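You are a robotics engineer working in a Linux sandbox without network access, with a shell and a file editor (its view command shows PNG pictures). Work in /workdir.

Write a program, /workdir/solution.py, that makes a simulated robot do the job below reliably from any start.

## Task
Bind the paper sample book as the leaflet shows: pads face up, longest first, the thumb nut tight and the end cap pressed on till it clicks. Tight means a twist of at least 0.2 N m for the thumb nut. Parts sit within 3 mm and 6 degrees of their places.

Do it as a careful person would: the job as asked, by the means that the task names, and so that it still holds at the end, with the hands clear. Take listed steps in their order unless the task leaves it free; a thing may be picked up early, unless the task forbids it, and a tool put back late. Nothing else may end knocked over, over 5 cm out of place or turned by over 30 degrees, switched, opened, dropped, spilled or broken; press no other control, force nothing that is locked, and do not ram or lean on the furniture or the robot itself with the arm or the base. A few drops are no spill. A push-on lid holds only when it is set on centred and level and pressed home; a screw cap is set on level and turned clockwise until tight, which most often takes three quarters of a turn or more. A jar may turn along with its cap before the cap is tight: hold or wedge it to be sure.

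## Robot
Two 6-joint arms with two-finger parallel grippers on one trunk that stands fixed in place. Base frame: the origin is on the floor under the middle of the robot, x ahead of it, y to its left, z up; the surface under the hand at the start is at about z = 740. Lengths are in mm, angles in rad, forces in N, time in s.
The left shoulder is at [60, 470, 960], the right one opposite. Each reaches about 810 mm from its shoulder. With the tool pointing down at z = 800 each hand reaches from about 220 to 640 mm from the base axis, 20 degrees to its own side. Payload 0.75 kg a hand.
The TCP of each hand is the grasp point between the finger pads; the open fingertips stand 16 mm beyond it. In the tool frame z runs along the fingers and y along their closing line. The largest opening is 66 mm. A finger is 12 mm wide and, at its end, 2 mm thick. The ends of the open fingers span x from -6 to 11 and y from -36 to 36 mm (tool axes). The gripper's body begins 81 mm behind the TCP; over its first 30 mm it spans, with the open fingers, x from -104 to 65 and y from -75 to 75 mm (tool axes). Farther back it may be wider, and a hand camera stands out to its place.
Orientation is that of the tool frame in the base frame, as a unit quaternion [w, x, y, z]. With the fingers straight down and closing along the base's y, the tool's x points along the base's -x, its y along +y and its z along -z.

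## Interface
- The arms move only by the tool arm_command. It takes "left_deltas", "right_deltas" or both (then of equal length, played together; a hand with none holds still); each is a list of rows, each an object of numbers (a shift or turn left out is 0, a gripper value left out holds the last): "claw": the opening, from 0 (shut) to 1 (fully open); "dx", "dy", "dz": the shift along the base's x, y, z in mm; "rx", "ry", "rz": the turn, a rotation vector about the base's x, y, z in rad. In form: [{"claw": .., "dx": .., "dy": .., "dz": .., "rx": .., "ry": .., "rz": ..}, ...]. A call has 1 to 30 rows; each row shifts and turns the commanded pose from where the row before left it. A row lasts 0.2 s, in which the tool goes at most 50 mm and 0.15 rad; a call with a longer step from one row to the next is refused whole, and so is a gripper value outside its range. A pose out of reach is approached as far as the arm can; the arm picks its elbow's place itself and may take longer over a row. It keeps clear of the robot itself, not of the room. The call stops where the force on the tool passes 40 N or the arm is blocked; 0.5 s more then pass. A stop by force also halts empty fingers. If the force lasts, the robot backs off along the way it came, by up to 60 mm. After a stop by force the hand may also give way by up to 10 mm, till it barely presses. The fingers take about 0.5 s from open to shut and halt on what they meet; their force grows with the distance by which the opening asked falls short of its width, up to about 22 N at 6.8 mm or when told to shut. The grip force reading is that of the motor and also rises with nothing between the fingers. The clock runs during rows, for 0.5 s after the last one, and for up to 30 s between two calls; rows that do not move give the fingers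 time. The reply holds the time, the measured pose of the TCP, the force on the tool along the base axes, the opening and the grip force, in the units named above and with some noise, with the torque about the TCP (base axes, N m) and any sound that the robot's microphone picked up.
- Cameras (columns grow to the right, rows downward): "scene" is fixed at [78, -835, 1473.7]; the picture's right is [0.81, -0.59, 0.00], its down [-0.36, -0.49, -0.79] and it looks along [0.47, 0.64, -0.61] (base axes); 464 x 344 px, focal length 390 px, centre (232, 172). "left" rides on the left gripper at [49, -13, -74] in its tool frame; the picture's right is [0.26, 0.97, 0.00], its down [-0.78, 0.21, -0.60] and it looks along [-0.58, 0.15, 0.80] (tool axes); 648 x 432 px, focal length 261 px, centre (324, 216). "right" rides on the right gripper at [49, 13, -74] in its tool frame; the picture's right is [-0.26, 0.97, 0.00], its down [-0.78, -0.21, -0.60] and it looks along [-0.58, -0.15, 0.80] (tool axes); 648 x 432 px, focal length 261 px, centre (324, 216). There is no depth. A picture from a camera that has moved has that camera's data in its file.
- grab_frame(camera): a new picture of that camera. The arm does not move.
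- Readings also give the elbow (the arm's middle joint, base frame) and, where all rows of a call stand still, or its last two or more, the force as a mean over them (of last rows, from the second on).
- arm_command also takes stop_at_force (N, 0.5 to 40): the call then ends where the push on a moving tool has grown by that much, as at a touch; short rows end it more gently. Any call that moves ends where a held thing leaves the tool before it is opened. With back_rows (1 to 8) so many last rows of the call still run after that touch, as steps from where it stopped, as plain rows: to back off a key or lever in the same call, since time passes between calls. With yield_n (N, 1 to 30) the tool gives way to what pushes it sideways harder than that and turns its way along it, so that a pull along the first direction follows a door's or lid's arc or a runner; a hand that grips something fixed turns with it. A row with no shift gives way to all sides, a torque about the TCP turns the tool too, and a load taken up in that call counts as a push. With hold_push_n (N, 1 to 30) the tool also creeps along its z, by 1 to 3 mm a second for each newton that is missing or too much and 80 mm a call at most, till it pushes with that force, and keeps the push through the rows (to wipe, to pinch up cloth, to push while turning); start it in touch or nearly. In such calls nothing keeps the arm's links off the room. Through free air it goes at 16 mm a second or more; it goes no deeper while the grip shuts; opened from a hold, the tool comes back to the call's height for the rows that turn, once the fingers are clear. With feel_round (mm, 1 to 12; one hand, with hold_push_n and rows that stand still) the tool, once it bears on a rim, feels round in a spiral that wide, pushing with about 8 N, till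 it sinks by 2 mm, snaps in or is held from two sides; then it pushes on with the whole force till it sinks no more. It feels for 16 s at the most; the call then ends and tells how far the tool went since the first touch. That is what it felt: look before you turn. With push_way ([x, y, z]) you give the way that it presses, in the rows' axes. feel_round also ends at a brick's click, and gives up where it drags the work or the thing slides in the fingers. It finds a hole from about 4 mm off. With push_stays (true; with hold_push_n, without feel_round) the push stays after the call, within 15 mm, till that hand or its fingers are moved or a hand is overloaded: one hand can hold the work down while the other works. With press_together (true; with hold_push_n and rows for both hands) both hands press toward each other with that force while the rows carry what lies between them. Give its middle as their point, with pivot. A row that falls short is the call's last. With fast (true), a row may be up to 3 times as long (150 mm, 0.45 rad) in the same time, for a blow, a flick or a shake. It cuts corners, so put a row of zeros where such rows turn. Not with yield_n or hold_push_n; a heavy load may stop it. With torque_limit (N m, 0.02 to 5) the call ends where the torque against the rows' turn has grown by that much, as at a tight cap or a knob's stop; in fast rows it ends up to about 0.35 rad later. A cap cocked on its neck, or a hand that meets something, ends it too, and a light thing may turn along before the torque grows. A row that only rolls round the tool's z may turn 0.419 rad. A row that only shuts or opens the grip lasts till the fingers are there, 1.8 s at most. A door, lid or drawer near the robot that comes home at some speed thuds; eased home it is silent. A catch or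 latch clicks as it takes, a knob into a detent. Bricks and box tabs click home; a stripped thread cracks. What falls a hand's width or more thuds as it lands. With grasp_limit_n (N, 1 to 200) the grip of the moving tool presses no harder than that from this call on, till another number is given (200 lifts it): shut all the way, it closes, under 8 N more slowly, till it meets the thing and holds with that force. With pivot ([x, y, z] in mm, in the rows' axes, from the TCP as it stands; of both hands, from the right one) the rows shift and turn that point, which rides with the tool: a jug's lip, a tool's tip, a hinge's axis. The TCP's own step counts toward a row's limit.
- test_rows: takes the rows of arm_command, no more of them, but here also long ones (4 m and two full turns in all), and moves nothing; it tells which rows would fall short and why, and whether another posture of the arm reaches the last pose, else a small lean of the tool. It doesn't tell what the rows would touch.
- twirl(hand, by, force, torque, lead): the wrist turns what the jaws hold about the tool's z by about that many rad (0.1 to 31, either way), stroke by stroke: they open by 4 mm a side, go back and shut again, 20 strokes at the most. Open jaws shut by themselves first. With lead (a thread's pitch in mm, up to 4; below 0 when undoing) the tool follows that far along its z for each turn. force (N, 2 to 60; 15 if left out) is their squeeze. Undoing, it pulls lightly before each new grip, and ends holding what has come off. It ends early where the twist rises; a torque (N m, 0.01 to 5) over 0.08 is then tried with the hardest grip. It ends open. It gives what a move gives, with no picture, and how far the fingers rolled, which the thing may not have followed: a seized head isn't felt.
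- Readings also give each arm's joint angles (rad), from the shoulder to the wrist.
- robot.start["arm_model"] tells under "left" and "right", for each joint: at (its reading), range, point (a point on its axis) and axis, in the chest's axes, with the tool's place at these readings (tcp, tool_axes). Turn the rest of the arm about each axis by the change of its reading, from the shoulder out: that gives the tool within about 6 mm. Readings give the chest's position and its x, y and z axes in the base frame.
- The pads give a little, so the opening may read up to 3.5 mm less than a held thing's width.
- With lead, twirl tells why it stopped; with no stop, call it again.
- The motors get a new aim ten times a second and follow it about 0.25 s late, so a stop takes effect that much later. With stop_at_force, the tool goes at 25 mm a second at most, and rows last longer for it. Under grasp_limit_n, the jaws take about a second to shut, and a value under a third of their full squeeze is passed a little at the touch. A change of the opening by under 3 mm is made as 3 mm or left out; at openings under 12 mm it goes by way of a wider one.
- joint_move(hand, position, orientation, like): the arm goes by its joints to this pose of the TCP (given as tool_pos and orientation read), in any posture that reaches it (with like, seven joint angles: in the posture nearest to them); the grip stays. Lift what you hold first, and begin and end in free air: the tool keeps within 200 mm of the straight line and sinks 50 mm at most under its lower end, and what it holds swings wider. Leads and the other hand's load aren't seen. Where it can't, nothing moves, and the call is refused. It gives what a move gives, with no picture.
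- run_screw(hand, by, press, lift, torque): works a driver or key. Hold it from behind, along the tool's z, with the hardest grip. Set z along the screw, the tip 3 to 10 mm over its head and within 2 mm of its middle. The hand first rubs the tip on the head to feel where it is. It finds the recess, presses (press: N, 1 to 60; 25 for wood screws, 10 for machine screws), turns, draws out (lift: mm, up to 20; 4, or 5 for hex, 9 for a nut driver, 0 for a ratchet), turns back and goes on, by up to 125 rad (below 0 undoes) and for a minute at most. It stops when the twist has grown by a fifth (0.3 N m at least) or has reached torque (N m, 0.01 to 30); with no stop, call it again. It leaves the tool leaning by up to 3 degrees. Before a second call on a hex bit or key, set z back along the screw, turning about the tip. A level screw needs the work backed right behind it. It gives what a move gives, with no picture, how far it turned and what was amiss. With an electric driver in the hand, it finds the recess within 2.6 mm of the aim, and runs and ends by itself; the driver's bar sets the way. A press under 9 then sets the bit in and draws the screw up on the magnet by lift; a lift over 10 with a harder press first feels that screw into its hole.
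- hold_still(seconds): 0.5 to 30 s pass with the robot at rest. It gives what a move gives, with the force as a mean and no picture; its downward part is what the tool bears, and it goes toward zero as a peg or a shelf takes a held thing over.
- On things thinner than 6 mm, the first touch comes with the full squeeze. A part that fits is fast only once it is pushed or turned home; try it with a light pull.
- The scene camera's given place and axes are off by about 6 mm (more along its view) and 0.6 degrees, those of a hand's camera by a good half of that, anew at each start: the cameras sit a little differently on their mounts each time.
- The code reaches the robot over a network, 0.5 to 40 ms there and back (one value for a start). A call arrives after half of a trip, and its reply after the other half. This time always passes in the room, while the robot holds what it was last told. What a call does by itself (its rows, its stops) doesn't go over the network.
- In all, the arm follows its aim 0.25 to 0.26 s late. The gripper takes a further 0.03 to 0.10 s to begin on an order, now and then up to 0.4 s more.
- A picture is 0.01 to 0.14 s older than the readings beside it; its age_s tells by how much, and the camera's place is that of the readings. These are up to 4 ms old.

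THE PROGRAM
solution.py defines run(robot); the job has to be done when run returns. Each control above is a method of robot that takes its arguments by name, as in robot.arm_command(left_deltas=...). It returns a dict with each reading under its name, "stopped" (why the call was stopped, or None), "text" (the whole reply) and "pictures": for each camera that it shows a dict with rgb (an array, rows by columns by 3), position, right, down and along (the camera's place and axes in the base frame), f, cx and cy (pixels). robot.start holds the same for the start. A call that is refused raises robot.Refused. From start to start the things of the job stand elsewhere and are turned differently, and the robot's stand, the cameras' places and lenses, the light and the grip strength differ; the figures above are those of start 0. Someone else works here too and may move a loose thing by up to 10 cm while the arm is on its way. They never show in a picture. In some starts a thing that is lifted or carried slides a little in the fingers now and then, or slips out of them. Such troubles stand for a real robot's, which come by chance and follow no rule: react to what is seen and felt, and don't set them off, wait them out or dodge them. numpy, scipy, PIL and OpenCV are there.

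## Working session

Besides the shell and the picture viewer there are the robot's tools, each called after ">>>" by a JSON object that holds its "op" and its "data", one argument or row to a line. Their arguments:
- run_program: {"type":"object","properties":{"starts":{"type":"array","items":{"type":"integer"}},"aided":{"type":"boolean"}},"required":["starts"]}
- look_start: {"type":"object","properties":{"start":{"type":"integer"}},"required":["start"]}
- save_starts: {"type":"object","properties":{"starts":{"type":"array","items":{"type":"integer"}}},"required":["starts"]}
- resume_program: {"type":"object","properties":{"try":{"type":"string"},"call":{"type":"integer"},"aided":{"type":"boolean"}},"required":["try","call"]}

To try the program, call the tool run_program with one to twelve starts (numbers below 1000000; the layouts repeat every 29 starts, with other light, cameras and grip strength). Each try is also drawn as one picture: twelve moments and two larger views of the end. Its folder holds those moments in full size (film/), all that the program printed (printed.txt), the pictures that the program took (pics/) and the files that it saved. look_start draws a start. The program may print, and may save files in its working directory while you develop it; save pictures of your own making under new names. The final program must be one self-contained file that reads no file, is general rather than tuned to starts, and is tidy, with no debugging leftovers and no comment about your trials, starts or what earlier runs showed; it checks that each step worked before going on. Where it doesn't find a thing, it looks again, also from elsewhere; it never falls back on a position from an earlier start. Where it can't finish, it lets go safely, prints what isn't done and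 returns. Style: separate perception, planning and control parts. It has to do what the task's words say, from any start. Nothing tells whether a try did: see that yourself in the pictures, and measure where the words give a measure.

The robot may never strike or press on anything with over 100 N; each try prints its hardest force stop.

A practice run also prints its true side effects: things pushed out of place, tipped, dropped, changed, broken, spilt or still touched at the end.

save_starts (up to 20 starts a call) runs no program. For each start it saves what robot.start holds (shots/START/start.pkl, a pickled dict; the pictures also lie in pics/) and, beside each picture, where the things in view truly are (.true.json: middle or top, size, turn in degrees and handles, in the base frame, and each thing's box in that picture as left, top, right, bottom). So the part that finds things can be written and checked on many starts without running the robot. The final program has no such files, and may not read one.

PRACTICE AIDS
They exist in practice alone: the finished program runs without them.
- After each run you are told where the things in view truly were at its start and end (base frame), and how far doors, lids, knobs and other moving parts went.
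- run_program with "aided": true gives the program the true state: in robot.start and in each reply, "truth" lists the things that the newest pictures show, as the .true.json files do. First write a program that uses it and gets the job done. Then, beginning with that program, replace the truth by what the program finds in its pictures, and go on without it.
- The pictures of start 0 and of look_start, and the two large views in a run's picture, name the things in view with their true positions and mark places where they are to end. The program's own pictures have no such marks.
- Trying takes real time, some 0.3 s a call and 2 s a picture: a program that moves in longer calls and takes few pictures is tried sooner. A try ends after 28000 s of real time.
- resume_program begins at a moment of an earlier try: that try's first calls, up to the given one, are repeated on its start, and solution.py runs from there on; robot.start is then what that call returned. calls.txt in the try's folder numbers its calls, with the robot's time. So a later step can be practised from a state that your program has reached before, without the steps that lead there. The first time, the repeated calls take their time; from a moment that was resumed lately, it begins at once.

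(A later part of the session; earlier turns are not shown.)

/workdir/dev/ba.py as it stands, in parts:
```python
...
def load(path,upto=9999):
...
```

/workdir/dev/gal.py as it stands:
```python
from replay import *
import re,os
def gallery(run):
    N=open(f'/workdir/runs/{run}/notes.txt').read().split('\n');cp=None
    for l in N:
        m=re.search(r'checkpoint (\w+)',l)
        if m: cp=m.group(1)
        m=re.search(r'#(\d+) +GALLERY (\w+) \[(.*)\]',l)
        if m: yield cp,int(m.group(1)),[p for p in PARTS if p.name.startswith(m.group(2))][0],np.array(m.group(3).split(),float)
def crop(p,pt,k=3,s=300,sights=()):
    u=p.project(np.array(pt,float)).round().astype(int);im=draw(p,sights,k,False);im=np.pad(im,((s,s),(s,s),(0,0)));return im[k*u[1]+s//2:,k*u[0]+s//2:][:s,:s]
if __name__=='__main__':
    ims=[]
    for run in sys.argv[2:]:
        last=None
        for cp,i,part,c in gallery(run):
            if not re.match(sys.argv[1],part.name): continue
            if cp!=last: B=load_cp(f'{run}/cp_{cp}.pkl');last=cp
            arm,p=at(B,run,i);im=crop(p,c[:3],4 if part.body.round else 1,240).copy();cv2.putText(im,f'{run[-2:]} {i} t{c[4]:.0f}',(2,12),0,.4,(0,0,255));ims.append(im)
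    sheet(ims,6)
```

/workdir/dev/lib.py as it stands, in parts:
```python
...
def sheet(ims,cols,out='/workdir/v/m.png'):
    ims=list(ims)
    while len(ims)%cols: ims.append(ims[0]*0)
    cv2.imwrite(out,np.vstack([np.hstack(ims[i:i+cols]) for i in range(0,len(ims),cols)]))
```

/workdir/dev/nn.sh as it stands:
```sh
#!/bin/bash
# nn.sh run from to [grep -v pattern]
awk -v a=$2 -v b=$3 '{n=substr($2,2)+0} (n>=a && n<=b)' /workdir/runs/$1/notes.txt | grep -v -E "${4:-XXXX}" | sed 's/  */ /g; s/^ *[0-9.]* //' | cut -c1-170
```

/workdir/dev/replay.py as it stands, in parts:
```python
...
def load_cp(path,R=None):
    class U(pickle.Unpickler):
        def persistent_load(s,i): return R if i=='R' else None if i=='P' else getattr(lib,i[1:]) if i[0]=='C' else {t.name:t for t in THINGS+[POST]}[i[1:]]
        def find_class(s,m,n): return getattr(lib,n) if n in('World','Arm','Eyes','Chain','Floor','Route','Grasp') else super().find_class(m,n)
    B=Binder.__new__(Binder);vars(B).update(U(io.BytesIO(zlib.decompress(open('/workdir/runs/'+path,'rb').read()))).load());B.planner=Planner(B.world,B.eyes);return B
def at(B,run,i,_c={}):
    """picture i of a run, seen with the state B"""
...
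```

>>> {"op": "run_program", "data": {
  "starts": [6,14,16,17,27,28],
  "aided": true
}}

```text
start 6: the program ran to its end; ended at 60 s after 48 calls; force stops 0; side effects: none; picture: runs/028_start6/film.png
truly, at the start (base frame, mm): sample book stand middle [562.0, 43.0, 797.0], turned 1.0 degrees; white sample pad middle [595.0, 197.0, 755.0], turned -85.0 degrees; pink sample pad middle [609.0, -182.0, 755.0], turned -80.0 degrees; yellow sample pad middle [444.0, -223.0, 755.0], turned -74.0 degrees; blue sample pad middle [680.0, 201.0, 755.0], turned -90.0 degrees; green sample pad middle [510.0, 193.0, 755.0], turned -85.0 degrees; orange sample pad middle [526.0, -203.0, 755.0], turned -80.0 degrees; purple sample pad middle [483.0, 398.0, 755.0], turned -102.0 degrees; cream sample pad middle [515.0, -444.0, 755.0], turned -73.0 degrees; red sample pad middle [647.0, 356.0, 755.0], turned -101.0 degrees; cover board middle [565.0, 377.0, 754.0], turned -101.0 degrees; clamp plate middle [634.0, -442.0, 750.0], turned -163.0 degrees; thumb nut middle [456.0, -44.0, 747.0], turned -64.0 degrees; end cap middle [395.0, 8.0, 748.0], turned -32.0 degrees; slat rest middle [526.0, -203.0, 746.0], turned -76.0 degrees
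truly, at the end (base frame, mm): sample book stand middle [562.0, 43.0, 797.0], turned 1.0 degrees; white sample pad middle [595.0, 197.0, 755.0], turned -85.0 degrees; pink sample pad middle [609.0, -182.0, 755.0], turned -80.0 degrees; yellow sample pad middle [444.0, -223.0, 755.0], turned -74.0 degrees; blue sample pad middle [680.0, 201.0, 755.0], turned -90.0 degrees; green sample pad middle [510.0, 193.0, 755.0], turned -85.0 degrees; orange sample pad middle [526.0, -203.0, 755.0], turned -80.0 degrees; purple sample pad middle [483.0, 398.0, 755.0], turned -102.0 degrees; cream sample pad middle [515.0, -444.0, 755.0], turned -73.0 degrees; red sample pad middle [647.0, 356.0, 755.0], turned -101.0 degrees; cover board middle [565.0, 377.0, 754.0], turned -101.0 degrees; clamp plate middle [634.0, -442.0, 750.0], turned -163.0 degrees; thumb nut middle [456.0, -44.0, 747.0], turned -64.0 degrees; slat rest middle [565.0, 377.0, 746.0], turned -104.0 degrees; slat rest middle [595.0, -416.0, 746.0], turned -71.0 degrees
The book is bound.
cpu 24

start 14: the program ran to its end; ended at 671 s after 593 calls; force stops 0; side effects: none; picture: runs/028_start14/film.png
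truly, at the start (base frame, mm): sample book stand middle [526.0, -144.0, 797.0], turned 4.0 degrees; white sample pad middle [547.0, 119.0, 755.0], turned -78.0 degrees; pink sample pad middle [674.0, -276.0, 755.0], turned -92.0 degrees; yellow sample pad middle [504.0, -283.0, 755.0], turned -86.0 degrees; blue sample pad middle [631.0, 133.0, 755.0], turned -83.0 degrees; green sample pad middle [463.0, 105.0, 755.0], turned -78.0 degrees; orange sample pad middle [589.0, -280.0, 755.0], turned -92.0 degrees; purple sample pad middle [537.0, 280.0, 755.0], turned -84.0 degrees; cream sample pad middle [525.0, -557.0, 755.0], turned -58.0 degrees; red sample pad middle [707.0, 293.0, 755.0], turned -83.0 degrees; cover board middle [622.0, 286.0, 754.0], turned -83.0 degrees; clamp plate middle [304.0, -330.0, 743.0], turned 28.0 degrees; thumb nut middle [555.0, -40.0, 747.0], turned 8.0 degrees; end cap middle [362.0, -110.0, 748.0], turned -139.0 degrees; slat rest middle [547.0, 119.0, 746.0], turned -81.0 degrees; slat rest middle [622.0, 286.0, 746.0], turned -86.0 degrees
truly, at the end (base frame, mm): 
The book is bound.
cpu 71

start 16: the program ran to its end; ended at 523 s after 445 calls; force stops 0; side effects: none; picture: runs/028_start16/film.png
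truly, at the start (base frame, mm): sample book stand middle [459.0, -233.0, 797.0], turned -162.0 degrees; white sample pad middle [508.0, -61.0, 755.0], turned -84.0 degrees; pink sample pad middle [615.0, -406.0, 755.0], turned -93.0 degrees; yellow sample pad middle [445.0, -409.0, 755.0], turned -87.0 degrees; blue sample pad middle [593.0, -56.0, 755.0], turned -89.0 degrees; green sample pad middle [423.0, -65.0, 755.0], turned -84.0 degrees; orange sample pad middle [530.0, -407.0, 755.0], turned -93.0 degrees; purple sample pad middle [485.0, 200.0, 755.0], turned -85.0 degrees; cream sample pad middle [546.0, -615.0, 755.0], turned -71.0 degrees; red sample pad middle [654.0, 209.0, 755.0], turned -84.0 degrees; cover board middle [569.0, 205.0, 754.0], turned -84.0 degrees; clamp plate middle [443.0, -669.0, 743.0], turned 23.0 degrees; thumb nut middle [427.0, 68.0, 747.0], turned 69.0 degrees; end cap middle [364.0, -436.0, 748.0], turned 77.0 degrees; slat rest middle [508.0, -61.0, 746.0], turned -87.0 degrees; slat rest middle [530.0, -407.0, 746.0], turned -89.0 degrees
truly, at the end (base frame, mm): 
The book is bound.
cpu 60

start 17: the program ran to its end; ended at 459 s after 391 calls; force stops 0; side effects: none; picture: runs/028_start17/film.png
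truly, at the start (base frame, mm): sample book stand middle [572.0, -164.0, 797.0], turned -6.0 degrees; white sample pad middle [502.0, 45.0, 755.0], turned -84.0 degrees; pink sample pad middle [672.0, -395.0, 755.0], turned -94.0 degrees; yellow sample pad middle [502.0, -395.0, 755.0], turned -88.0 degrees; blue sample pad middle [586.0, 50.0, 755.0], turned -89.0 degrees; green sample pad middle [417.0, 40.0, 755.0], turned -84.0 degrees; orange sample pad middle [587.0, -395.0, 755.0], turned -94.0 degrees; purple sample pad middle [411.0, 212.0, 755.0], turned -88.0 degrees; cream sample pad middle [571.0, -551.0, 755.0], turned -89.0 degrees; red sample pad middle [581.0, 212.0, 755.0], turned -87.0 degrees; cover board middle [496.0, 212.0, 754.0], turned -87.0 degrees; clamp plate middle [329.0, -308.0, 743.0], turned 178.0 degrees; thumb nut middle [445.0, -121.0, 747.0], turned 174.0 degrees; end cap middle [367.0, -443.0, 748.0], turned -78.0 degrees; slat rest middle [502.0, 45.0, 746.0], turned -87.0 degrees; slat rest middle [496.0, 212.0, 746.0], turned -90.0 degrees
truly, at the end (base frame, mm): sample book stand middle [572.0, -164.0, 797.0], turned -6.0 degrees; white sample pad middle [502.0, 45.0, 755.0], turned -84.0 degrees; pink sample pad middle [672.0, -395.0, 755.0], turned -94.0 degrees; yellow sample pad middle [502.0, -395.0, 755.0], turned -88.0 degrees; blue sample pad middle [586.0, 50.0, 755.0], turned -89.0 degrees; green sample pad middle [417.0, 40.0, 755.0], turned -84.0 degrees; orange sample pad middle [587.0, -395.0, 755.0], turned -94.0 degrees; purple sample pad middle [411.0, 212.0, 755.0], turned -88.0 degrees; cream sample pad middle [571.0, -551.0, 755.0], turned -89.0 degrees; red sample pad middle [581.0, 212.0,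 755.0], turned -87.0 degrees; cover board middle [496.0, 212.0, 754.0], turned -87.0 degrees; clamp plate middle [329.0, -308.0, 743.0], turned 178.0 degrees; thumb nut middle [303.0, -147.0, 747.0], turned 170.0 degrees; end cap middle [350.0, -568.0, 749.0], turned -102.0 degrees; slat rest middle [587.0, -395.0, 746.0], turned -90.0 degrees; green quoin middle [555.0, 690.0, 750.0], turned -95.0 degrees
The book is bound.
cpu 53

start 27: the program ran to its end; ended at 408 s after 347 calls; force stops 6, the hardest at 49 N; side effects: none; picture: runs/028_start27/film.png
truly, at the start (base frame, mm): sample book stand middle [552.0, -150.0, 797.0], turned 75.0 degrees; white sample pad middle [577.0, 76.0, 755.0], turned -63.0 degrees; pink sample pad middle [610.0, -368.0, 755.0], turned -96.0 degrees; yellow sample pad middle [440.0, -362.0, 755.0], turned -90.0 degrees; blue sample pad middle [655.0, 110.0, 755.0], turned -68.0 degrees; green sample pad middle [499.0, 42.0, 755.0], turned -63.0 degrees; orange sample pad middle [525.0, -365.0, 755.0], turned -96.0 degrees; purple sample pad middle [516.0, 243.0, 755.0], turned -69.0 degrees; cream sample pad middle [401.0, -571.0, 755.0], turned -92.0 degrees; red sample pad middle [676.0, 300.0, 755.0], turned -68.0 degrees; cover board middle [596.0, 272.0, 754.0], turned -68.0 degrees; clamp plate middle [551.0, -586.0, 753.0], turned -159.0 degrees; thumb nut middle [408.0, -119.0, 747.0], turned 39.0 degrees; end cap middle [441.0, -247.0, 748.0], turned -26.0 degrees; slat rest middle [525.0, -365.0, 746.0], turned -92.0 degrees; slat rest middle [577.0, 76.0, 746.0], turned -66.0 degrees
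truly, at the end (base frame, mm): sample book stand middle [552.0, -150.0, 797.0], turned 75.0 degrees; white sample pad middle [577.0, 76.0, 755.0], turned -63.0 degrees; pink sample pad middle [612.0, -368.0, 755.0], turned -96.0 degrees; yellow sample pad middle [456.0, -359.0, 755.0], turned -92.0 degrees; blue sample pad middle [655.0, 110.0, 755.0], turned -68.0 degrees; green sample pad middle [499.0, 42.0, 755.0], turned -63.0 degrees; orange sample pad middle [527.0, -365.0, 755.0], turned -96.0 degrees; purple sample pad middle [516.0, 243.0, 755.0], turned -69.0 degrees; cream sample pad middle [401.0, -571.0, 755.0], turned -92.0 degrees; red sample pad middle [676.0, 300.0, 755.0], turned -68.0 degrees; cover board middle [596.0, 272.0, 754.0], turned -68.0 degrees; clamp plate middle [551.0, -586.0, 753.0], turned -159.0 degrees; end cap middle [351.0, -217.0, 748.0], turned 165.0 degrees; slat rest middle [486.0, -571.0, 746.0], turned -90.0 degrees; slat rest middle [527.0, -365.0, 746.0], turned -92.0 degrees; green quoin middle [554.0, 740.0, 750.0], turned -95.0 degrees
The book is bound.
cpu 41

start 28: the program ran to its end; ended at 364 s after 312 calls; force stops 0; side effects: none; picture: runs/028_start28/film.png
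truly, at the start (base frame, mm): sample book stand middle [439.0, -171.0, 797.0], turned 170.0 degrees; white sample pad middle [502.0, 59.0, 755.0], turned -108.0 degrees; pink sample pad middle [676.0, -358.0, 755.0], turned -101.0 degrees; yellow sample pad middle [508.0, -338.0, 755.0], turned -95.0 degrees; blue sample pad middle [582.0, 28.0, 755.0], turned -113.0 degrees; green sample pad middle [423.0, 89.0, 755.0], turned -108.0 degrees; orange sample pad middle [592.0, -348.0, 755.0], turned -101.0 degrees; purple sample pad middle [385.0, 295.0, 755.0], turned -107.0 degrees; cream sample pad middle [393.0, -507.0, 755.0], turned -104.0 degrees; red sample pad middle [546.0, 239.0, 755.0], turned -106.0 degrees; cover board middle [465.0, 267.0, 754.0], turned -106.0 degrees; clamp plate middle [321.0, -334.0, 743.0], turned 91.0 degrees; thumb nut middle [581.0, -128.0, 747.0], turned -96.0 degrees; end cap middle [416.0, -88.0, 748.0], turned 98.0 degrees; slat rest middle [592.0, -348.0, 746.0], turned -97.0 degrees; slat rest middle [476.0, -525.0, 746.0], turned -102.0 degrees
truly, at the end (base frame, mm): sample book stand middle [439.0, -171.0, 797.0], turned 170.0 degrees; white sample pad middle [502.0, 59.0, 755.0], turned -108.0 degrees; pink sample pad middle [676.0, -358.0, 755.0], turned -101.0 degrees; yellow sample pad middle [508.0, -338.0, 755.0], turned -95.0 degrees; blue sample pad middle [582.0, 28.0, 755.0], turned -113.0 degrees; green sample pad middle [423.0, 89.0, 755.0], turned -108.0 degrees; orange sample pad middle [592.0, -348.0, 755.0], turned -101.0 degrees; purple sample pad middle [385.0, 295.0, 755.0], turned -107.0 degrees; cream sample pad middle [393.0, -507.0, 755.0], turned -104.0 degrees; red sample pad middle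 [546.0, 239.0, 755.0], turned -106.0 degrees; cover board middle [465.0, 267.0, 754.0], turned -106.0 degrees; clamp plate middle [346.0, -384.0, 743.0], turned 93.0 degrees; thumb nut middle [288.0, -361.0, 747.0], turned 154.0 degrees; end cap middle [507.0, 35.0, 766.0], turned -81.0 degrees; slat rest middle [476.0, -525.0, 746.0], turned -102.0 degrees; slat rest middle [465.0, 267.0, 746.0], turned -109.0 degrees
The book is bound.
cpu 36
```

```bash
cd /workdir/runs; for d in 028_start*; do echo $d; grep -E "THROWN|LOOKED|RIGHTED|NOROUTE|STUCK|no throw|Error" $d/notes.txt | sed 's/  */ /g' | cut -c1-190; done; ./../dev/nn.sh 028_start6 36 50 | tail -20
```

```text
028_start14
 82.0 #77 THROWN thumb 2.20 2 truth [ 394. -488. 747. -79. 0.] seen None
 133.8 #127 LOOKED thumb truth [ 394. -488. 747. -79. 0.] seen [ 393.32 -491.8 749.24 70.67 0.02]
 152.1 #145 RIGHTED? thumb truth [ 381. -477. 747. -64. 0.] seen [ 380.14 -480.27 745.34 73.39 0. ]
 185.6 #174 THROWN end 2.20 2 truth [ 333. -228. 749. 45. 139.] seen [ 330.41 -230.52 743.2 -146.72 89.1 ]
 226.9 #210 LOOKED end truth [ 333. -228. 749. 45. 139.] seen [ 329.39 -231. 746.42 -29.48 89.71]
 247.4 #229 RIGHTED? end truth [ 339. -219. 748. 96. 180.] seen [ 337.03 -219.69 746.67 -57.92 0.03]
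 258.2 #237 LOOKED end truth [ 339. -219. 748. 96. 180.] seen [ 336.76 -218.89 748.03 46.57 0.03]
 278.7 #256 RIGHTED? end truth [ 311. -216. 748. 50. 180.] seen [ 308.18 -215.56 752.14 15.1 0. ]
 282.8 #259 LOOKED end truth [ 311. -216. 748. 50. 180.] seen [ 307.39 -215.2 751.12 15.38 0. ]
 303.2 #278 RIGHTED? end truth [ 313. -216. 748. 65. 180.] seen [ 309.16 -215.61 746.71 45.29 179.99]
 311.4 #284 LOOKED end truth [ 313. -216. 748. 65. 180.] seen [ 308.79 -215.97 747.99 74.43 179.99]
 333.8 #304 RIGHTED? end truth [ 311. -217. 747. -15. 90.] seen [ 306.33 -215. 739.02 -157.65 54.45]
 366.0 #329 THROWN thumb 2.30 2.00 truth [ 413. -568. 747. 48. 180.] seen [ 409.9 -575.74 736.03 87.14 0.2 ]
 399.4 #356 LOOKED thumb truth [ 413. -568. 747. 48. 180.] seen [ 409.79 -571.02 749.23 90.3 0.2 ]
 418.1 #374 RIGHTED? thumb truth [ 382. -478. 747. 48. 180.] seen [ 379.42 -479.71 748.54 73.24 179.81]
 428.4 #380 LOOKED thumb truth [ 382. -478. 747. 48. 180.] seen [ 380.98 -479.57 749.23 20.56 0. ]
 446.5 #398 RIGHTED? thumb truth [ 382. -478. 749. 65. 180.] seen [ 380.42 -480.55 743.12 71.46 0. ]
 450.1 #401 LOOKED thumb truth [ 382. -478. 749. 65. 180.] seen [ 378.37 -479.86 749.23 69.33 0. ]
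 468.5 #419 RIGHTED? thumb truth [ 383. -478. 747. 86. 180.] seen [ 379.5 -480.69 739.57 64.43 0.01]
 472.0 #422 LOOKED thumb truth [ 383. -478. 747. 86. 180.] seen [ 379.61 -479.36 749.23 66.16 0.01]
 490.1 #440 RIGHTED? thumb truth [ 383. -478. 750. 110. 180.] seen [ 380. -479.98 743.4 2.76 0.01]
 532.7 #474 THROWN end 2.40 2.00 truth [ 311. -217. 747. -15. 90.] seen [ 319.13 -186.13 742.85 -173. 89.34]
 560.8 #498 LOOKED end truth [ 311. -217. 747. -15. 90.] seen [ 318.24 -186.03 749.12 -62.71 89.34]
 585.2 #519 RIGHTED? end truth [ 311. -217. 747. -15. 90.] seen [ 328.64 -220.02 738.2 32.47 89.99]
 595.7 #526 LOOKED end truth [ 311. -217. 747. -15. 90.] seen [ 330.45 -219.5 747.5 -146.1 89.99]
 616.9 #545 RIGHTED? end truth [ 311. -217. 747. -15. 90.] seen [ 307.58 -218.17 746.06 45.02 0.01]
 624.2 #551 LOOKED end truth [ 311. -217. 747. -15. 90.] seen [ 307.68 -218.18 748. 15.94 0.01]
 644.0 #570 RIGHTED? end truth [ 311. -217. 747. -15. 90.] seen [ 307.4 -217.15 741.71 30.95 0. ]
 648.2 #573 LOOKED end truth [ 311. -217. 747. -15. 90.] seen [ 307.66 -216.68 748.01 30.75 0. ]
 667.5 #592 RIGHTED? end truth [ 311. -217. 747. -15. 90.] seen [ 311.13 -220.08 741.09 12.61 0.02]
028_start16
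 79.4 #74 THROWN thumb 1.57 30 truth [330. -53. 747. -80. 0.] seen [331.71 -53.57 744.71 74.64 0.01]
 118.9 #107 THROWN end 1.90 2 truth [ 323. -331. 747. 31. 88.] seen [ 324.34 -333.54 737.04 -146.49 90. ]
 151.3 #134 LOOKED end truth [ 323. -331. 747. 31. 88.] seen [ 323.6 -332.89 746.68 -147.92 90. ]
 175.2 #155 RIGHTED? end truth [ 310. -340. 748. 169. 0.] seen [ 309. -340.92 748.87 118.69 0.05]
 209.4 #181 THROWN thumb 2.30 2.00 truth [ 242. -116. 747. -168. 180.] seen [ 238.32 -111.96 728.2 26.69 76.45]
 245.4 #208 LOOKED thumb truth [ 242. -116. 747. -168. 180.] seen [ 242.93 -117.01 743.24 32.74 14.04]
 253.2 #214 RIGHTED? thumb truth [ 242. -116. 747. -168. 180.] seen [ 242.93 -117.01 743.24 32.74 14.04]
 259.5 #221 LOOKED thumb truth [ 242. -116. 747. -168. 180.] seen [ 243.04 -116.87 749.22 48.73 0.08]
 277.6 #239 RIGHTED? thumb truth [ 307. -144. 747. 174. 180.] seen [ 307.65 -145.41 751.5 61.27 179.96]
 289.1 #251 LOOKED thumb truth [ 307. -144. 747. 174. 180.] seen [ 306.52 -143.1 749.23 27.03 0.01]
 308.0 #269 RIGHTED? thumb truth [ 309. -144. 748. 144. 179.] seen [ 308.14 -144.11 751.34 45.28 179.98]
 314.1 #275 LOOKED thumb truth [ 309. -144. 748. 144. 179.] seen [ 308.19 -143.55 749.24 48.39 0.03]
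 332.6 #293 RIGHTED? thumb truth [ 308. -146. 747. 126. 180.] seen [ 307.01 -144.91 749.42 30.23 0.17]
 365.9 #319 THROWN end 2.40 2.00 truth [ 310. -340. 748. 169. 0.] seen [ 332.18 -358.76 744.76 102.98 89.16]
 413.9 #357 LOOKED end truth [ 310. -340. 748. 169. 0.] seen [ 333.54 -361.09 749.55 -28.14 89.91]
 437.6 #377 RIGHTED? end truth [ 310. -340. 748. 169. 0.] seen [ 331.88 -361.81 741.48 27.66 90. ]
 458.1 #389 LOOKED end truth [ 310. -340. 748. 169. 0.] seen [ 333.16 -360.09 747.5 -152.22 90. ]
 480.6 #410 RIGHTED? end truth [ 310. -340. 748. 169. 0.] seen [ 331.13 -361.13 748.8 77.93 179.97]
 501.6 #426 LOOKED end truth [ 310. -340. 748. 169. 0.] seen [ 329.84 -361.77 751.34 87.61 0.01]
 520.1 #444 RIGHTED? end truth [ 310. -340. 748. 169. 0.] seen [ 331.55 -360.64 749.07 59.02 0.02]
028_start17
 77.7 #71 THROWN thumb 1.90 2 truth [ 272. -193. 747. -148. 0.] seen [ 278.83 -191.41 754.53 76.1 0.01]
 129.5 #117 THROWN end 1.57 2 truth [ 399. -385. 747. 9. 87.] seen [ 403.87 -383.26 741.42 -177.25 89.99]
 180.1 #154 LOOKED end truth [ 399. -385. 747. 9. 87.] seen [ 406.55 -383.24 747.5 0.78 90. ]
 202.0 #174 RIGHTED? end truth [ 396. -386. 748. 38. 0.] seen [ 403.69 -383.67 748.07 13.62 0.03]
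 232.1 #200 THROWN thumb 2.30 2.00 truth [ 268. -145. 747. -43. 180.] seen [ 265.71 -138.73 729.14 38.35 0.19]
 267.0 #230 LOOKED thumb truth [ 268. -145. 747. -43. 180.] seen [ 272.86 -142.8 749.22 25.04 0.19]
 284.6 #248 RIGHTED? thumb truth [ 303. -146. 750. -38. 180.] seen [ 309.14 -143.95 745.57 75.26 0.01]
 288.5 #251 LOOKED thumb truth [ 303. -146. 750. -38. 180.] seen [ 307.42 -144.57 749.22 75.77 0.01]
 307.6 #269 RIGHTED? thumb truth [ 303. -146. 747. -114. 180.] seen [ 308.17 -144.35 746.78 22.26 0. ]
 311.2 #272 LOOKED thumb truth [ 303. -146. 747. -114. 180.] seen [ 308.03 -143.44 749.22 22.45 0. ]
 331.7 #290 RIGHTED? thumb truth [ 304. -148. 749. -105. 179.] seen [ 309.23 -146. 748. 27.62 0. ]
 336.8 #293 LOOKED thumb truth [ 304. -148. 749. -105. 179.] seen [ 309.56 -146.87 749.23 27.69 0. ]
 355.6 #311 RIGHTED? thumb truth [ 303. -147. 747. 170. 180.] seen [ 307.7 -145.16 747.18 43.68 0. ]
 391.3 #341 THROWN end 2.40 2.00 truth [ 394. -383. 749. -58. 139.] seen [ 399.71 -382.07 745.62 -113.07 89.23]
 441.3 #377 LOOKED end truth [ 394. -383. 749. -58. 139.] seen [ 399.39 -378.37 746.96 22.74 179.85]
028_start27
 76.5 #69 THROWN thumb 1.57 2 truth [ 328. -218. 752. 13. 90.] seen [ 334.6 -219.35 757.47 116.79 69.82]
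 119.3 #107 LOOKED thumb truth [ 328. -218. 752. 13. 90.] seen [ 340.4 -219.12 729.7 -15.15 89.99]
 139.4 #120 RIGHTED? thumb truth [ 328. -218. 752. 13. 90.] seen [ 340.4 -219.12 729.7 -15.15 89.99]
 151.8 #130 LOOKED thumb truth [ 328. -218. 752. 13. 90.] seen [ 332.7 -216.74 749.64 92.27 79.48]
 175.4 #149 RIGHTED? thumb truth [ 325. -214. 747. -157. 0.] seen [ 332.12 -211.41 748.88 51.09 0.03]
 208.2 #175 THROWN end 1.57 2 truth [ 335. -283. 747. -22. 88.] seen [ 342.42 -282.17 739.26 -28.39 89.99]
 241.1 #202 LOOKED end truth [ 335. -283. 747. -22. 88.] seen [ 341.34 -283.18 747.08 -29.9 89.99]
 266.0 #222 RIGHTED? end truth [ 326. -307. 748. 90. 0.] seen [ 331.93 -307.73 741.29 -62.99 0. ]
 302.5 #250 THROWN thumb 2.30 2.00 truth [ 217. -185. 747. 84. 0.] seen None
 314.8 #269 STUCK the right arm's way is blocked
 345.6 #295 THROWN end 2.40 2.00 truth [ 363. -220. 747. 65. 90.] seen [ 370.04 -221.28 740.99 -116.76 89.99]
 381.9 #326 LOOKED end truth [ 363. -220. 747. 65. 90.] seen [ 369.16 -220.85 747.49 -118.64 89.99]
 404.4 #346 RIGHTED? end truth [ 351. -217. 748. 165. 0.] seen [ 356.05 -216.84 745.69 -63.73 0. ]
028_start28
 78.5 #75 THROWN thumb 1.90 10 truth [ 385. -369. 747. -113. 0.] seen [ 387.64 -366.59 744.05 75.24 0.07]
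 142.4 #126 THROWN end 1.90 30 truth [265. -68. 747. 31. 88.] seen [263.05 -62.84 733.64 27.08 89.99]
 169.9 #150 LOOKED end truth [265. -68. 747. 31. 88.] seen [264.36 -65.14 747.4 28.27 89.99]
 194.8 #171 RIGHTED? end truth [333. -28. 748. 159. 0.] seen [332.29 -24.03 738.71 0.19 0. ]
 230.3 #199 THROWN thumb 2.30 2.00 truth [ 288. -361. 747. 154. 0.] seen [ 284.82 -358.25 741.86 89.35 0. ]
 294.3 #254 THROWN end 2.40 2.00 truth [340. -28. 749. 132. 139.] seen [ 339.26 -23.13 736.91 -131.95 89.22]
 330.7 #285 LOOKED end truth [340. -28. 749. 132. 139.] seen [344.1 -21.73 747.54 19.47 179.99]
 341.5 #293 RIGHTED? end truth [507. 35. 766. -81. 90.] seen [344.1 -21.73 747.54 19.47 179.99]
 353.3 #304 LOOKED end truth [507. 35. 766. -81. 90.] seen None
 353.3 #304 RIGHTED? end truth [507. 35. 766. -81. 90.] seen None
 361.4 #311 NOROUTE
028_start6
#38 < observe r yellow sh1.00 sc1.00 sp0.01 mk1.00 (430.8,-171.2,752.0 y-73.5 s0.0)
#38 < observe r orange sh0.85 sc1.00 sp0.01 mk1.00 (523.6,-164.7,751.9 y-79.5 s0.0)
#38 < observe r cream sh1.00 sc1.00 sp0.07 mk1.00 (511.0,-420.6,752.1 y-72.6 s0.0)
#38 < observe r clamp sh1.00 sc0.94 sp0.06 mk0.95 (627.7,-451.6,745.7 y17.4 s29.5)
#41 < observe r pink sh1.00 sc0.87 sp0.02 mk1.00 (602.9,-121.4,752.0 y-79.6 s0.0)
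#41 < observe r orange sh1.00 sc1.00 sp0.01 mk1.00 (523.5,-164.4,751.9 y-79.6 s0.0)
#41 < observe r cream sh1.00 sc1.00 sp0.07 mk1.00 (510.5,-420.5,752.1 y-72.7 s0.0)
#41 < observe r clamp sh1.00 sc0.99 sp0.06 mk1.00 (626.8,-451.9,745.5 y17.3 s29.9)
#44 < observe r pink sh0.85 sc1.00 sp0.02 mk1.00 (602.3,-121.8,752.0 y-79.7 s0.0)
#44 < observe r cream sh0.68 sc1.00 sp0.04 mk1.00 (509.8,-420.5,752.1 y-72.7 s0.0)
#44 < observe r clamp sh1.00 sc1.00 sp0.06 mk1.00 (626.0,-451.9,745.6 y17.3 s30.5)
#47 < observe r clamp sh1.00 sc1.00 sp0.06 mk1.00 (625.9,-451.9,745.7 y17.3 s30.8)
#47 checkpoint 48
#47 checkpoint 48
#47 checkpoint 48
#47 checkpoint 48
#47 > withdraw
```

```bash
cd /workdir/dev; cat > gal2.py <<'E'
from gal import *
ims=[]
for run in sys.argv[2:]:
    last=None
    for cp,i,part,c in gallery(run):
        if not re.match(sys.argv[1],part.name): continue
        if cp!=last: B=load_cp(f'{run}/cp_{cp}.pkl');last=cp
        arm,p=at(B,run,i);im=crop(p,c[:3],3,140).copy();cv2.putText(im,f'{run[-2:]} {i} t{c[4]:.0f}',(2,12),0,.4,(0,0,255));ims.append(im)
sheet(ims,11)
E
python3 gal2.py end 028_start14 028_start16 028_start17 028_start27 028_start28
```

```text
(no output)
```

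View /workdir/v/m.png

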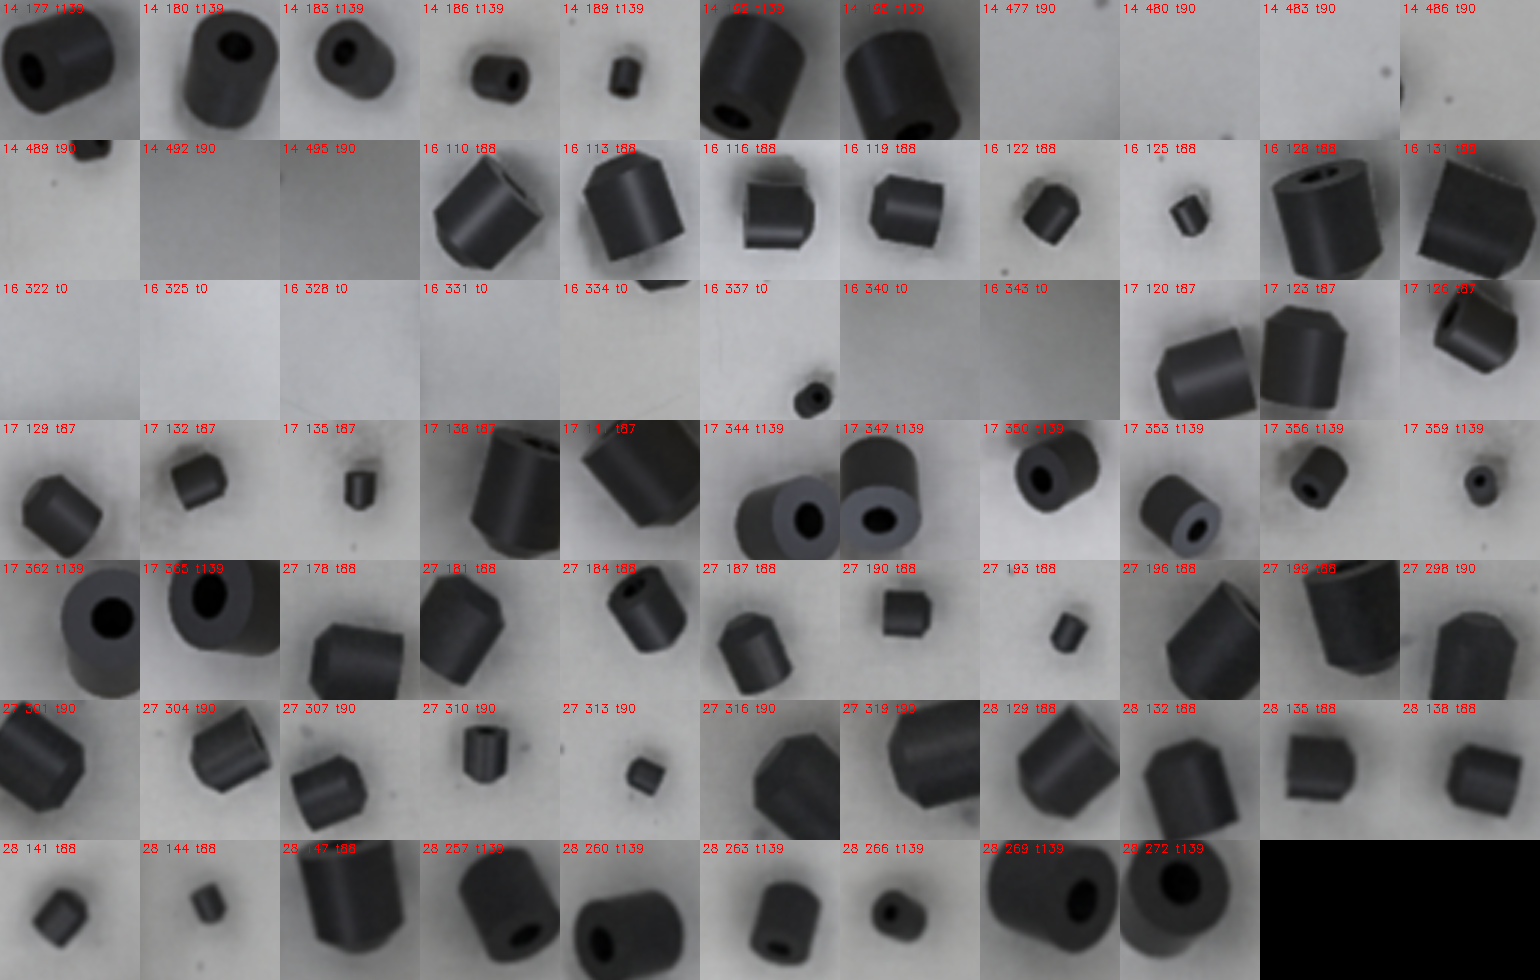

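```bash
cd /workdir/dev; python3 gal2.py thumb 028_start14 028_start16 028_start17 028_start27 028_start28; ./nn.sh 028_start27 240 270 'observe|grip|move' | head -40
```

```text
#240 T thumb [ 353. -217. 934. -74. 131.] -> [ 352. -218. 925. -75. 132.]
#242 T thumb [ 352. -218. 925. -75. 132.] -> [ 352. -218. 888. -75. 132.]
#243 ! arm_command heard: thud
#243 T thumb [ 352. -218. 888. -75. 132.] -> [ 217. -185. 747. 84. 0.]
#244 ! arm_command the right wrist leant on something, up to 11 N
#244 > inspect R thumb
#250 THROWN thumb 2.30 2.00 truth [ 217. -185. 747. 84. 0.] seen None
#250 checkpoint 251
#253 GALLERY thumb [ 217. -185. 747. 84. 0.]
#269 STUCK the right arm's way is blocked
#269 checkpoint 270
#269 > approach R end route[right c8.8 x0 lean11 turn90 w15 (332.0,-288.0,740.0 y-60.0 s0.0)] False
#269 > inspect R end (333.6,-306.8,757.2 y-153.1 s11.5)
```

View /workdir/v/m.png

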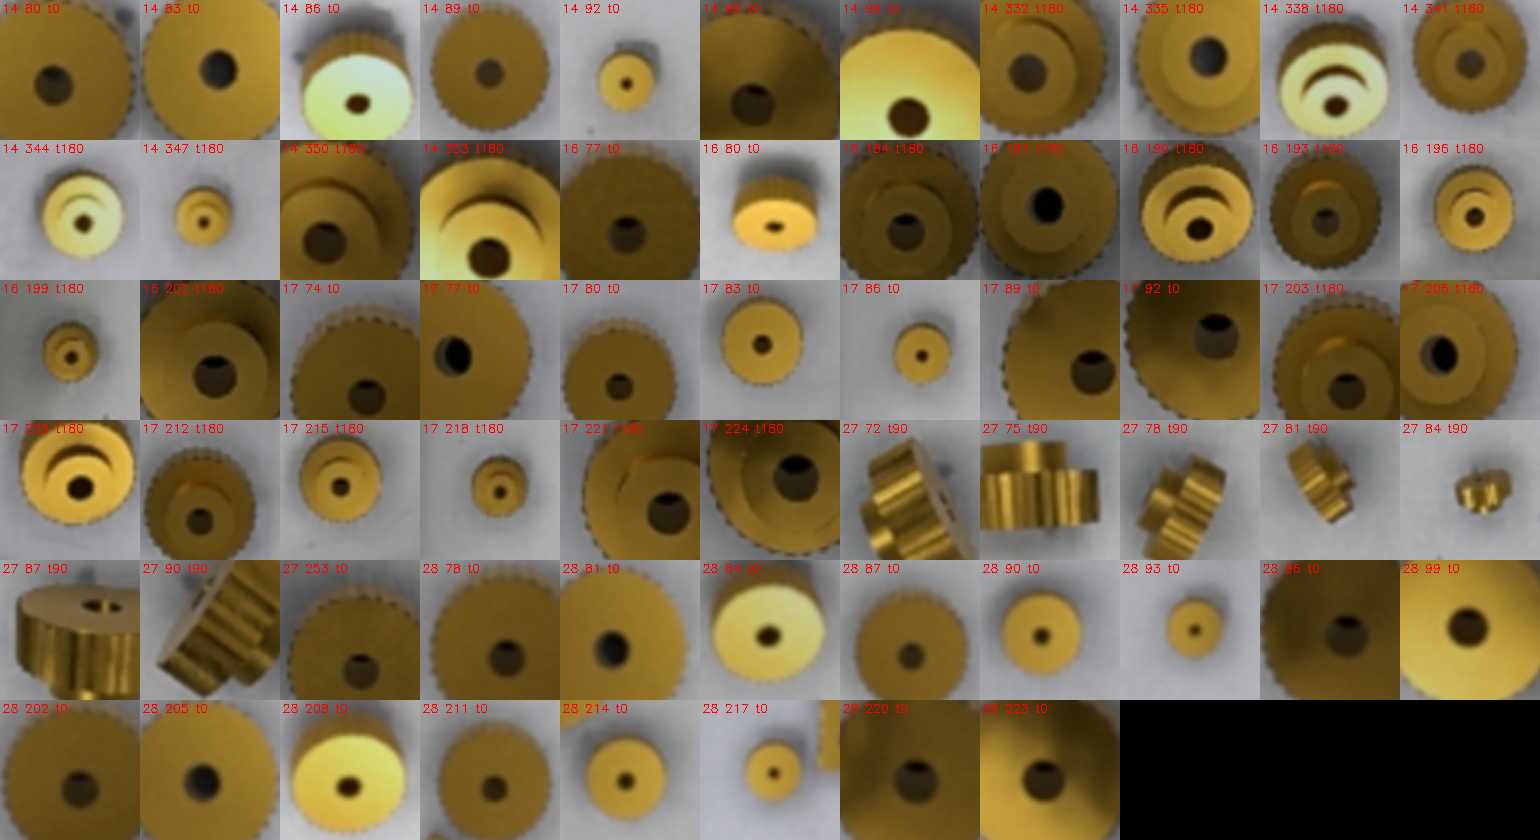

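```bash
cd /workdir/dev; python3 - <<'E'
from replay import *
L=pickle.load(open('/workdir/runs/028_start27/log.pkl','rb'))
for i in range(250,272):
    n,k,r,_=L[i]
    if n=='grab_frame': continue
    print(i,n,np.round(k.get('position',0)),np.round(k.get('like',0),2),'->',r if isinstance(r,str) else (r['right_tool_pos'],r['right_joint angles'],r['stopped'],r['right_force']))
E
./nn.sh 028_start27 250 272 | head -30
```

```text
251 joint_move [ 220. -185.  827.] [1.05 0.18 0.   2.2  0.02 0.73 1.04] -> ([218.3, -188.5, 817.7], [1.047, 0.216, 0.0, 2.19, 0.028, 0.737, 1.025], None, [7.1, 10.9, -5.6])
252 hold_still 0 0 -> ([217.8, -188.9, 817.5], [1.047, 0.216, 0.0, 2.194, 0.028, 0.735, 1.025], None, [7.1, 9.8, -6.1])
254 joint_move [ 204. -160.  826.] [ 1.24  0.34  0.    1.97 -0.22  1.02 -0.62] -> refused: it found no way there; nothing moved
255 joint_move [ 211. -171.  827.] [ 1.15  0.26  0.    2.08 -0.1   0.88  0.2 ] -> refused: it found no way there; nothing moved
256 joint_move [ 216. -176.  829.] [ 1.1   0.22  0.    2.13 -0.03  0.81  0.61] -> ([214.7, -179.8, 826.4], [1.093, 0.222, 0.0, 2.14, -0.026, 0.812, 0.611], None, [-4.8, -10.1, 0.3])
257 joint_move [ 211. -171.  827.] [ 1.15  0.26  0.    2.08 -0.1   0.88  0.2 ] -> refused: it found no way there; nothing moved
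258 arm_command 0 0 -> ([213.0, -179.7, 877.7], [1.094, 0.105, 0.0, 2.089, -0.017, 0.979, 0.604], None, [-0.4, 0.4, -9.5])
259 joint_move [ 204. -160.  826.] [ 1.24  0.34  0.    1.97 -0.22  1.02 -0.62] -> refused: it found no way there; nothing moved
260 joint_move [ 211. -166.  860.] [ 1.17  0.2   0.    2.03 -0.12  1.   -0.01] -> ([209.3, -170.4, 856.8], [1.166, 0.202, 0.0, 2.042, -0.115, 0.997, -0.003], None, [-4.8, -10.9, 0.1])
261 joint_move [ 205. -159.  825.] [ 1.24  0.34  0.    1.97 -0.22  1.02 -0.62] -> refused: it found no way there; nothing moved
262 joint_move [ 208. -161.  849.] [ 1.21  0.25  0.    2.   -0.17  1.01 -0.31] -> refused: it found no way there; nothing moved
263 arm_command 0 0 -> ([208.2, -171.7, 908.4], [1.168, 0.101, 0.0, 1.977, -0.105, 1.161, -0.023], None, [1.8, 0.2, -8.2])
264 joint_move [ 204. -161.  824.] [ 1.24  0.34  0.    1.98 -0.22  1.02 -0.62] -> refused: it found no way there; nothing moved
265 joint_move [ 208. -162.  874.] [ 1.21  0.2   0.    1.98 -0.16  1.09 -0.32] -> ([207.8, -164.2, 872.7], [1.203, 0.206, 0.0, 1.979, -0.159, 1.098, -0.319], None, [-1.4, -5.1, 2.5])
266 joint_move [ 204. -161.  824.] [ 1.24  0.34  0.    1.98 -0.22  1.02 -0.62] -> refused: it found no way there; nothing moved
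267 joint_move [ 208. -159.  856.] [ 1.22  0.26  0.    1.98 -0.19  1.06 -0.47] -> ([208.1, -160.9, 854.9], [1.218, 0.257, 0.0, 1.979, -0.187, 1.059, -0.464], None, [-0.2, -3.1, 4.6])
268 joint_move [ 204. -161.  824.] [ 1.24  0.34  0.    1.98 -0.22  1.02 -0.62] -> refused: it found no way there; nothing moved
269 arm_command 0 0 -> ([207.7, -161.2, 906.5], [1.218, 0.162, 0.0, 1.913, -0.173, 1.218, -0.496], None, [0.0, 0.3, -9.1])
270 joint_move [ 340. -301.  814.] [0.52 0.32 0.   2.05 0.05 0.94 0.03] -> ([339.7, -299.9, 814.3], [0.524, 0.325, 0.0, 2.042, 0.045, 0.949, 0.019], None, [2.8, 1.0, 5.9])
271 arm_command 0 0 -> ([336.4, -304.4, 801.8], [0.522, 0.36, 0.0, 2.047, 0.038, 0.939, 0.033], None, [2.7, 1.8, 5.8])
#250 THROWN thumb 2.30 2.00 truth [ 217. -185. 747. 84. 0.] seen None
#250 checkpoint 251
#253 GALLERY thumb [ 217. -185. 747. 84. 0.]
#254 REFUSED joint_move it found no way there; nothing moved
#255 REFUSED joint_move it found no way there; nothing moved
#257 REFUSED joint_move it found no way there; nothing moved
#258 < move R (219.3,-175.3,877.1 y-151.1 s2.6) [-1.17 0.01 1.83 0.16 0.05 -0.13] [-0.40 0.40 -9.50]
#259 REFUSED joint_move it found no way there; nothing moved
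#261 REFUSED joint_move it found no way there; nothing moved
#262 REFUSED joint_move it found no way there; nothing moved
#263 < move R (214.4,-165.7,908.1 y-109.3 s8.4) [-0.85 -1.41 2.23 -0.05 -0.07 -0.19] [1.80 0.20 -8.20]
#264 REFUSED joint_move it found no way there; nothing moved
#266 REFUSED joint_move it found no way there; nothing moved
#268 REFUSED joint_move it found no way there; nothing moved
#269 < move R (213.3,-155.9,906.1 y-78.1 s13.1) [-0.01 -0.44 2.31 -0.07 -0.08 -0.19] [0.00 0.30 -9.10]
#269 STUCK the right arm's way is blocked
#269 checkpoint 270
#269 > approach R end route[right c8.8 x0 lean11 turn90 w15 (332.0,-288.0,740.0 y-60.0 s0.0)] False
#269 > inspect R end (333.6,-306.8,757.2 y-153.1 s11.5)
#271 < move R (341.6,-302.8,801.3 y-153.1 s11.5) [ 1.5 -0.56 0.62 -0.08 -0.29 -0.09] [2.70 1.80 5.80]
#272 < observe r end sh1.00 sc1.00 sp0.02 mk0.96 (332.0,-307.5,740.0 y-63.4 s0.0)
#272 < inspect pic
#272 < approach route[right c6.8 x0 lean11 turn90 w15 (332.0,-288.0,740.0 y-60.0 s0.0)]
```

```bash
cd /workdir/dev; ./nn.sh 028_start27 100 135 | head -50; ./nn.sh 028_start27 0 400 | grep -E '!|T yel' | head -20
```

```text
#102 < move R (341.0,-260.9,796.1 y-74.4 s45.9) [ 3.27 1.38 1.76 0.21 -0.59 -0.31] [2.50 1.10 4.30]
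#103 < observe r thumb sh1.00 sc0.85 sp0.14 mk1.00 (331.5,-219.0,742.8 y11.4 s0.1)
#106 < move R (331.6,-219.1,807.6 y-168.6 s0.1) [ 0.71 1. 0.77 0.16 -0.14 0.02] [-0.90 -0.10 6.00]
#107 < observe r thumb sh1.00 sc0.67 sp0.11 mk0.60 (342.8,-210.2,729.7 y-15.1 s90.0)
#107 < approach route[right c8.7 x0 lean0 turn-0 w26 (332.0,-216.0,740.0 y-30.0 s0.0)]
#107 LOOKED thumb truth [ 328. -218. 752. 13. 90.] seen [ 340.4 -219.12 729.7 -15.15 89.99]
#107 > pick R thumb x0 lean0 turn-0 w26
#109 ! arm_command stopped in row 21 (right hand): the force on the tool passed its limit at 49 N (the readings are from after the stop); the commanded pose is now the me
#109 < move R (334.1,-242.9,729.7 y164.9 s90.0) [ 12.27 16.93 56.4 -31.48 -37.05 35.68] [-5.50 -2.10 4.80]
#111 ! arm_command stopped in row 7 (right hand): the force on the tool passed its limit at 41 N (the readings are from after the stop); the commanded pose is now the mea
#111 T yellow [ 441. -362. 755. -90. 0.] -> [ 444. -361. 755. -90. 0.]
#111 < move R (335.9,-236.1,729.7 y164.9 s90.0) [ 21.5 12.54 69.54 -26.35 -38.01 29.54] [-2.60 -2.10 3.70]
#113 ! arm_command stopped in row 7 (right hand): the force on the tool passed its limit at 44 N (the readings are from after the stop); the commanded pose is now the mea
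#113 T yellow [ 445. -361. 755. -90. 0.] -> [ 447. -360. 755. -91. 0.]
#113 < move R (335.9,-236.1,729.7 y164.9 s90.0) [ 31.75 12.73 80.64 -21.92 -39.93 23.9 ] [1.20 0.20 1.00]
#115 ! arm_command stopped in row 7 (right hand): the force on the tool passed its limit at 42 N (the readings are from after the stop); the commanded pose is now the mea
#115 T yellow [ 448. -360. 755. -91. 0.] -> [ 450. -360. 755. -92. 0.]
#115 < move R (335.9,-236.1,729.7 y164.9 s90.0) [ 39.84 11.74 90.74 -18.33 -41.86 19.22] [0.50 -0.90 -1.50]
#117 ! arm_command stopped in row 8 (right hand): the force on the tool passed its limit at 40 N (the readings are from after the stop); the commanded pose is now the mea
#117 T yellow [ 450. -360. 755. -92. 0.] -> [ 453. -359. 755. -92. 0.]
#117 < move R (337.7,-229.3,729.7 y164.9 s90.0) [ 45.36 3.84 98.83 -15.45 -43.66 14.87] [-0.70 -0.70 0.80]
#119 turn [ 0. 16.9 0. 0. 0. 0. ] err [ 0.6 -11.3 -1.8 3.5 -0.5 -28.4] [2.62 0.49 4.31]
#120 ! arm_command stopped in row 6 (right hand): the force on the tool passed its limit at 46 N (the readings are from after the stop); the commanded pose is now the mea
#120 T yellow [ 454. -359. 755. -92. 0.] -> [ 456. -359. 755. -92. 0.]
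#120 < move R (326.3,-272.8,729.7 y164.9 s90.0) [ 57.81 42.96 104.04 -12.34 -48.73 11.21] [-2.90 0.30 -0.90]
#120 < pick False
#120 RIGHTED? thumb truth [ 328. -218. 752. 13. 90.] seen [ 340.4 -219.12 729.7 -15.15 89.99]
#120 > approach R thumb route[right c14.5 x-11 lean-67 turn-0 w26 (332.3,-216.5,742.8 y-60.0 s22.9)] False
#120 > inspect R thumb (338.9,-223.4,740.5 y76.1 s23.0)
#125 < move R (339.6,-245.9,793.6 y90.0 s17.2) [ 1.62 0.91 1.34 0.24 -0.25 -0.24] [1.80 3.10 3.90]
#126 < observe r thumb sh1.00 sc0.75 sp0.10 mk0.57 (334.5,-226.2,746.9 y107.2 s73.7)
#126 < inspect pic
#126 < observe r end sh1.00 sc1.00 sp0.01 mk0.96 (447.3,-246.7,740.0 y23.0 s0.0)
#129 < move R (328.9,-185.5,805.0 y101.9 s29.5) [-0.3 0.69 -1.29 0.08 0.26 -0.05] [-3.40 -5.00 3.30]
#130 < observe r thumb sh1.00 sc0.98 sp0.12 mk1.00 (334.6,-225.6,748.0 y92.3 s79.5)
#130 < approach route[right c9.0 x-13 lean44 turn180 w26 (332.0,-216.0,740.2 y-90.0 s0.0)]
#130 LOOKED thumb truth [ 328. -218. 752. 13. 90.] seen [ 332.7 -216.74 749.64 92.27 79.48]
#130 > pick R thumb x-13 lean44 turn180 w26
#132 < move R (328.1,-198.8,775.7 y100.5 s35.4) [ 0.11 3.09 -0.15 0.67 -0.18 -0.18] [1.30 0.90 3.90]
#133 < move R (329.1,-202.7,770.0 y100.5 s35.4) [ 0.21 0.33 -0.04 0.07 0.14 -0.25] [0.80 3.30 5.00]
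#134 < move R (330.1,-206.7,764.3 y100.5 s35.4) [ 0.31 -0.01 0.27 -0.21 0.02 0.3 ] [0.80 2.70 4.20]
#135 < set_opening R 0.00 23.10
#109 ! arm_command stopped in row 21 (right hand): the force on the tool passed its limit at 49 N (the readings are from after the stop); the commanded pose is now the me
#111 ! arm_command stopped in row 7 (right hand): the force on the tool passed its limit at 41 N (the readings are from after the stop); the commanded pose is now the mea
#111 T yellow [ 441. -362. 755. -90. 0.] -> [ 444. -361. 755. -90. 0.]
#113 ! arm_command stopped in row 7 (right hand): the force on the tool passed its limit at 44 N (the readings are from after the stop); the commanded pose is now the mea
#113 T yellow [ 445. -361. 755. -90. 0.] -> [ 447. -360. 755. -91. 0.]
#115 ! arm_command stopped in row 7 (right hand): the force on the tool passed its limit at 42 N (the readings are from after the stop); the commanded pose is now the mea
#115 T yellow [ 448. -360. 755. -91. 0.] -> [ 450. -360. 755. -92. 0.]
#117 ! arm_command stopped in row 8 (right hand): the force on the tool passed its limit at 40 N (the readings are from after the stop); the commanded pose is now the mea
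#117 T yellow [ 450. -360. 755. -92. 0.] -> [ 453. -359. 755. -92. 0.]
#120 ! arm_command stopped in row 6 (right hand): the force on the tool passed its limit at 46 N (the readings are from after the stop); the commanded pose is now the mea
#120 T yellow [ 454. -359. 755. -92. 0.] -> [ 456. -359. 755. -92. 0.]
#243 ! arm_command heard: thud
#244 ! arm_command the right wrist leant on something, up to 11 N
#245 ! joint_move the right wrist leant on something, up to 10 N
#291 ! arm_command heard: thud
```

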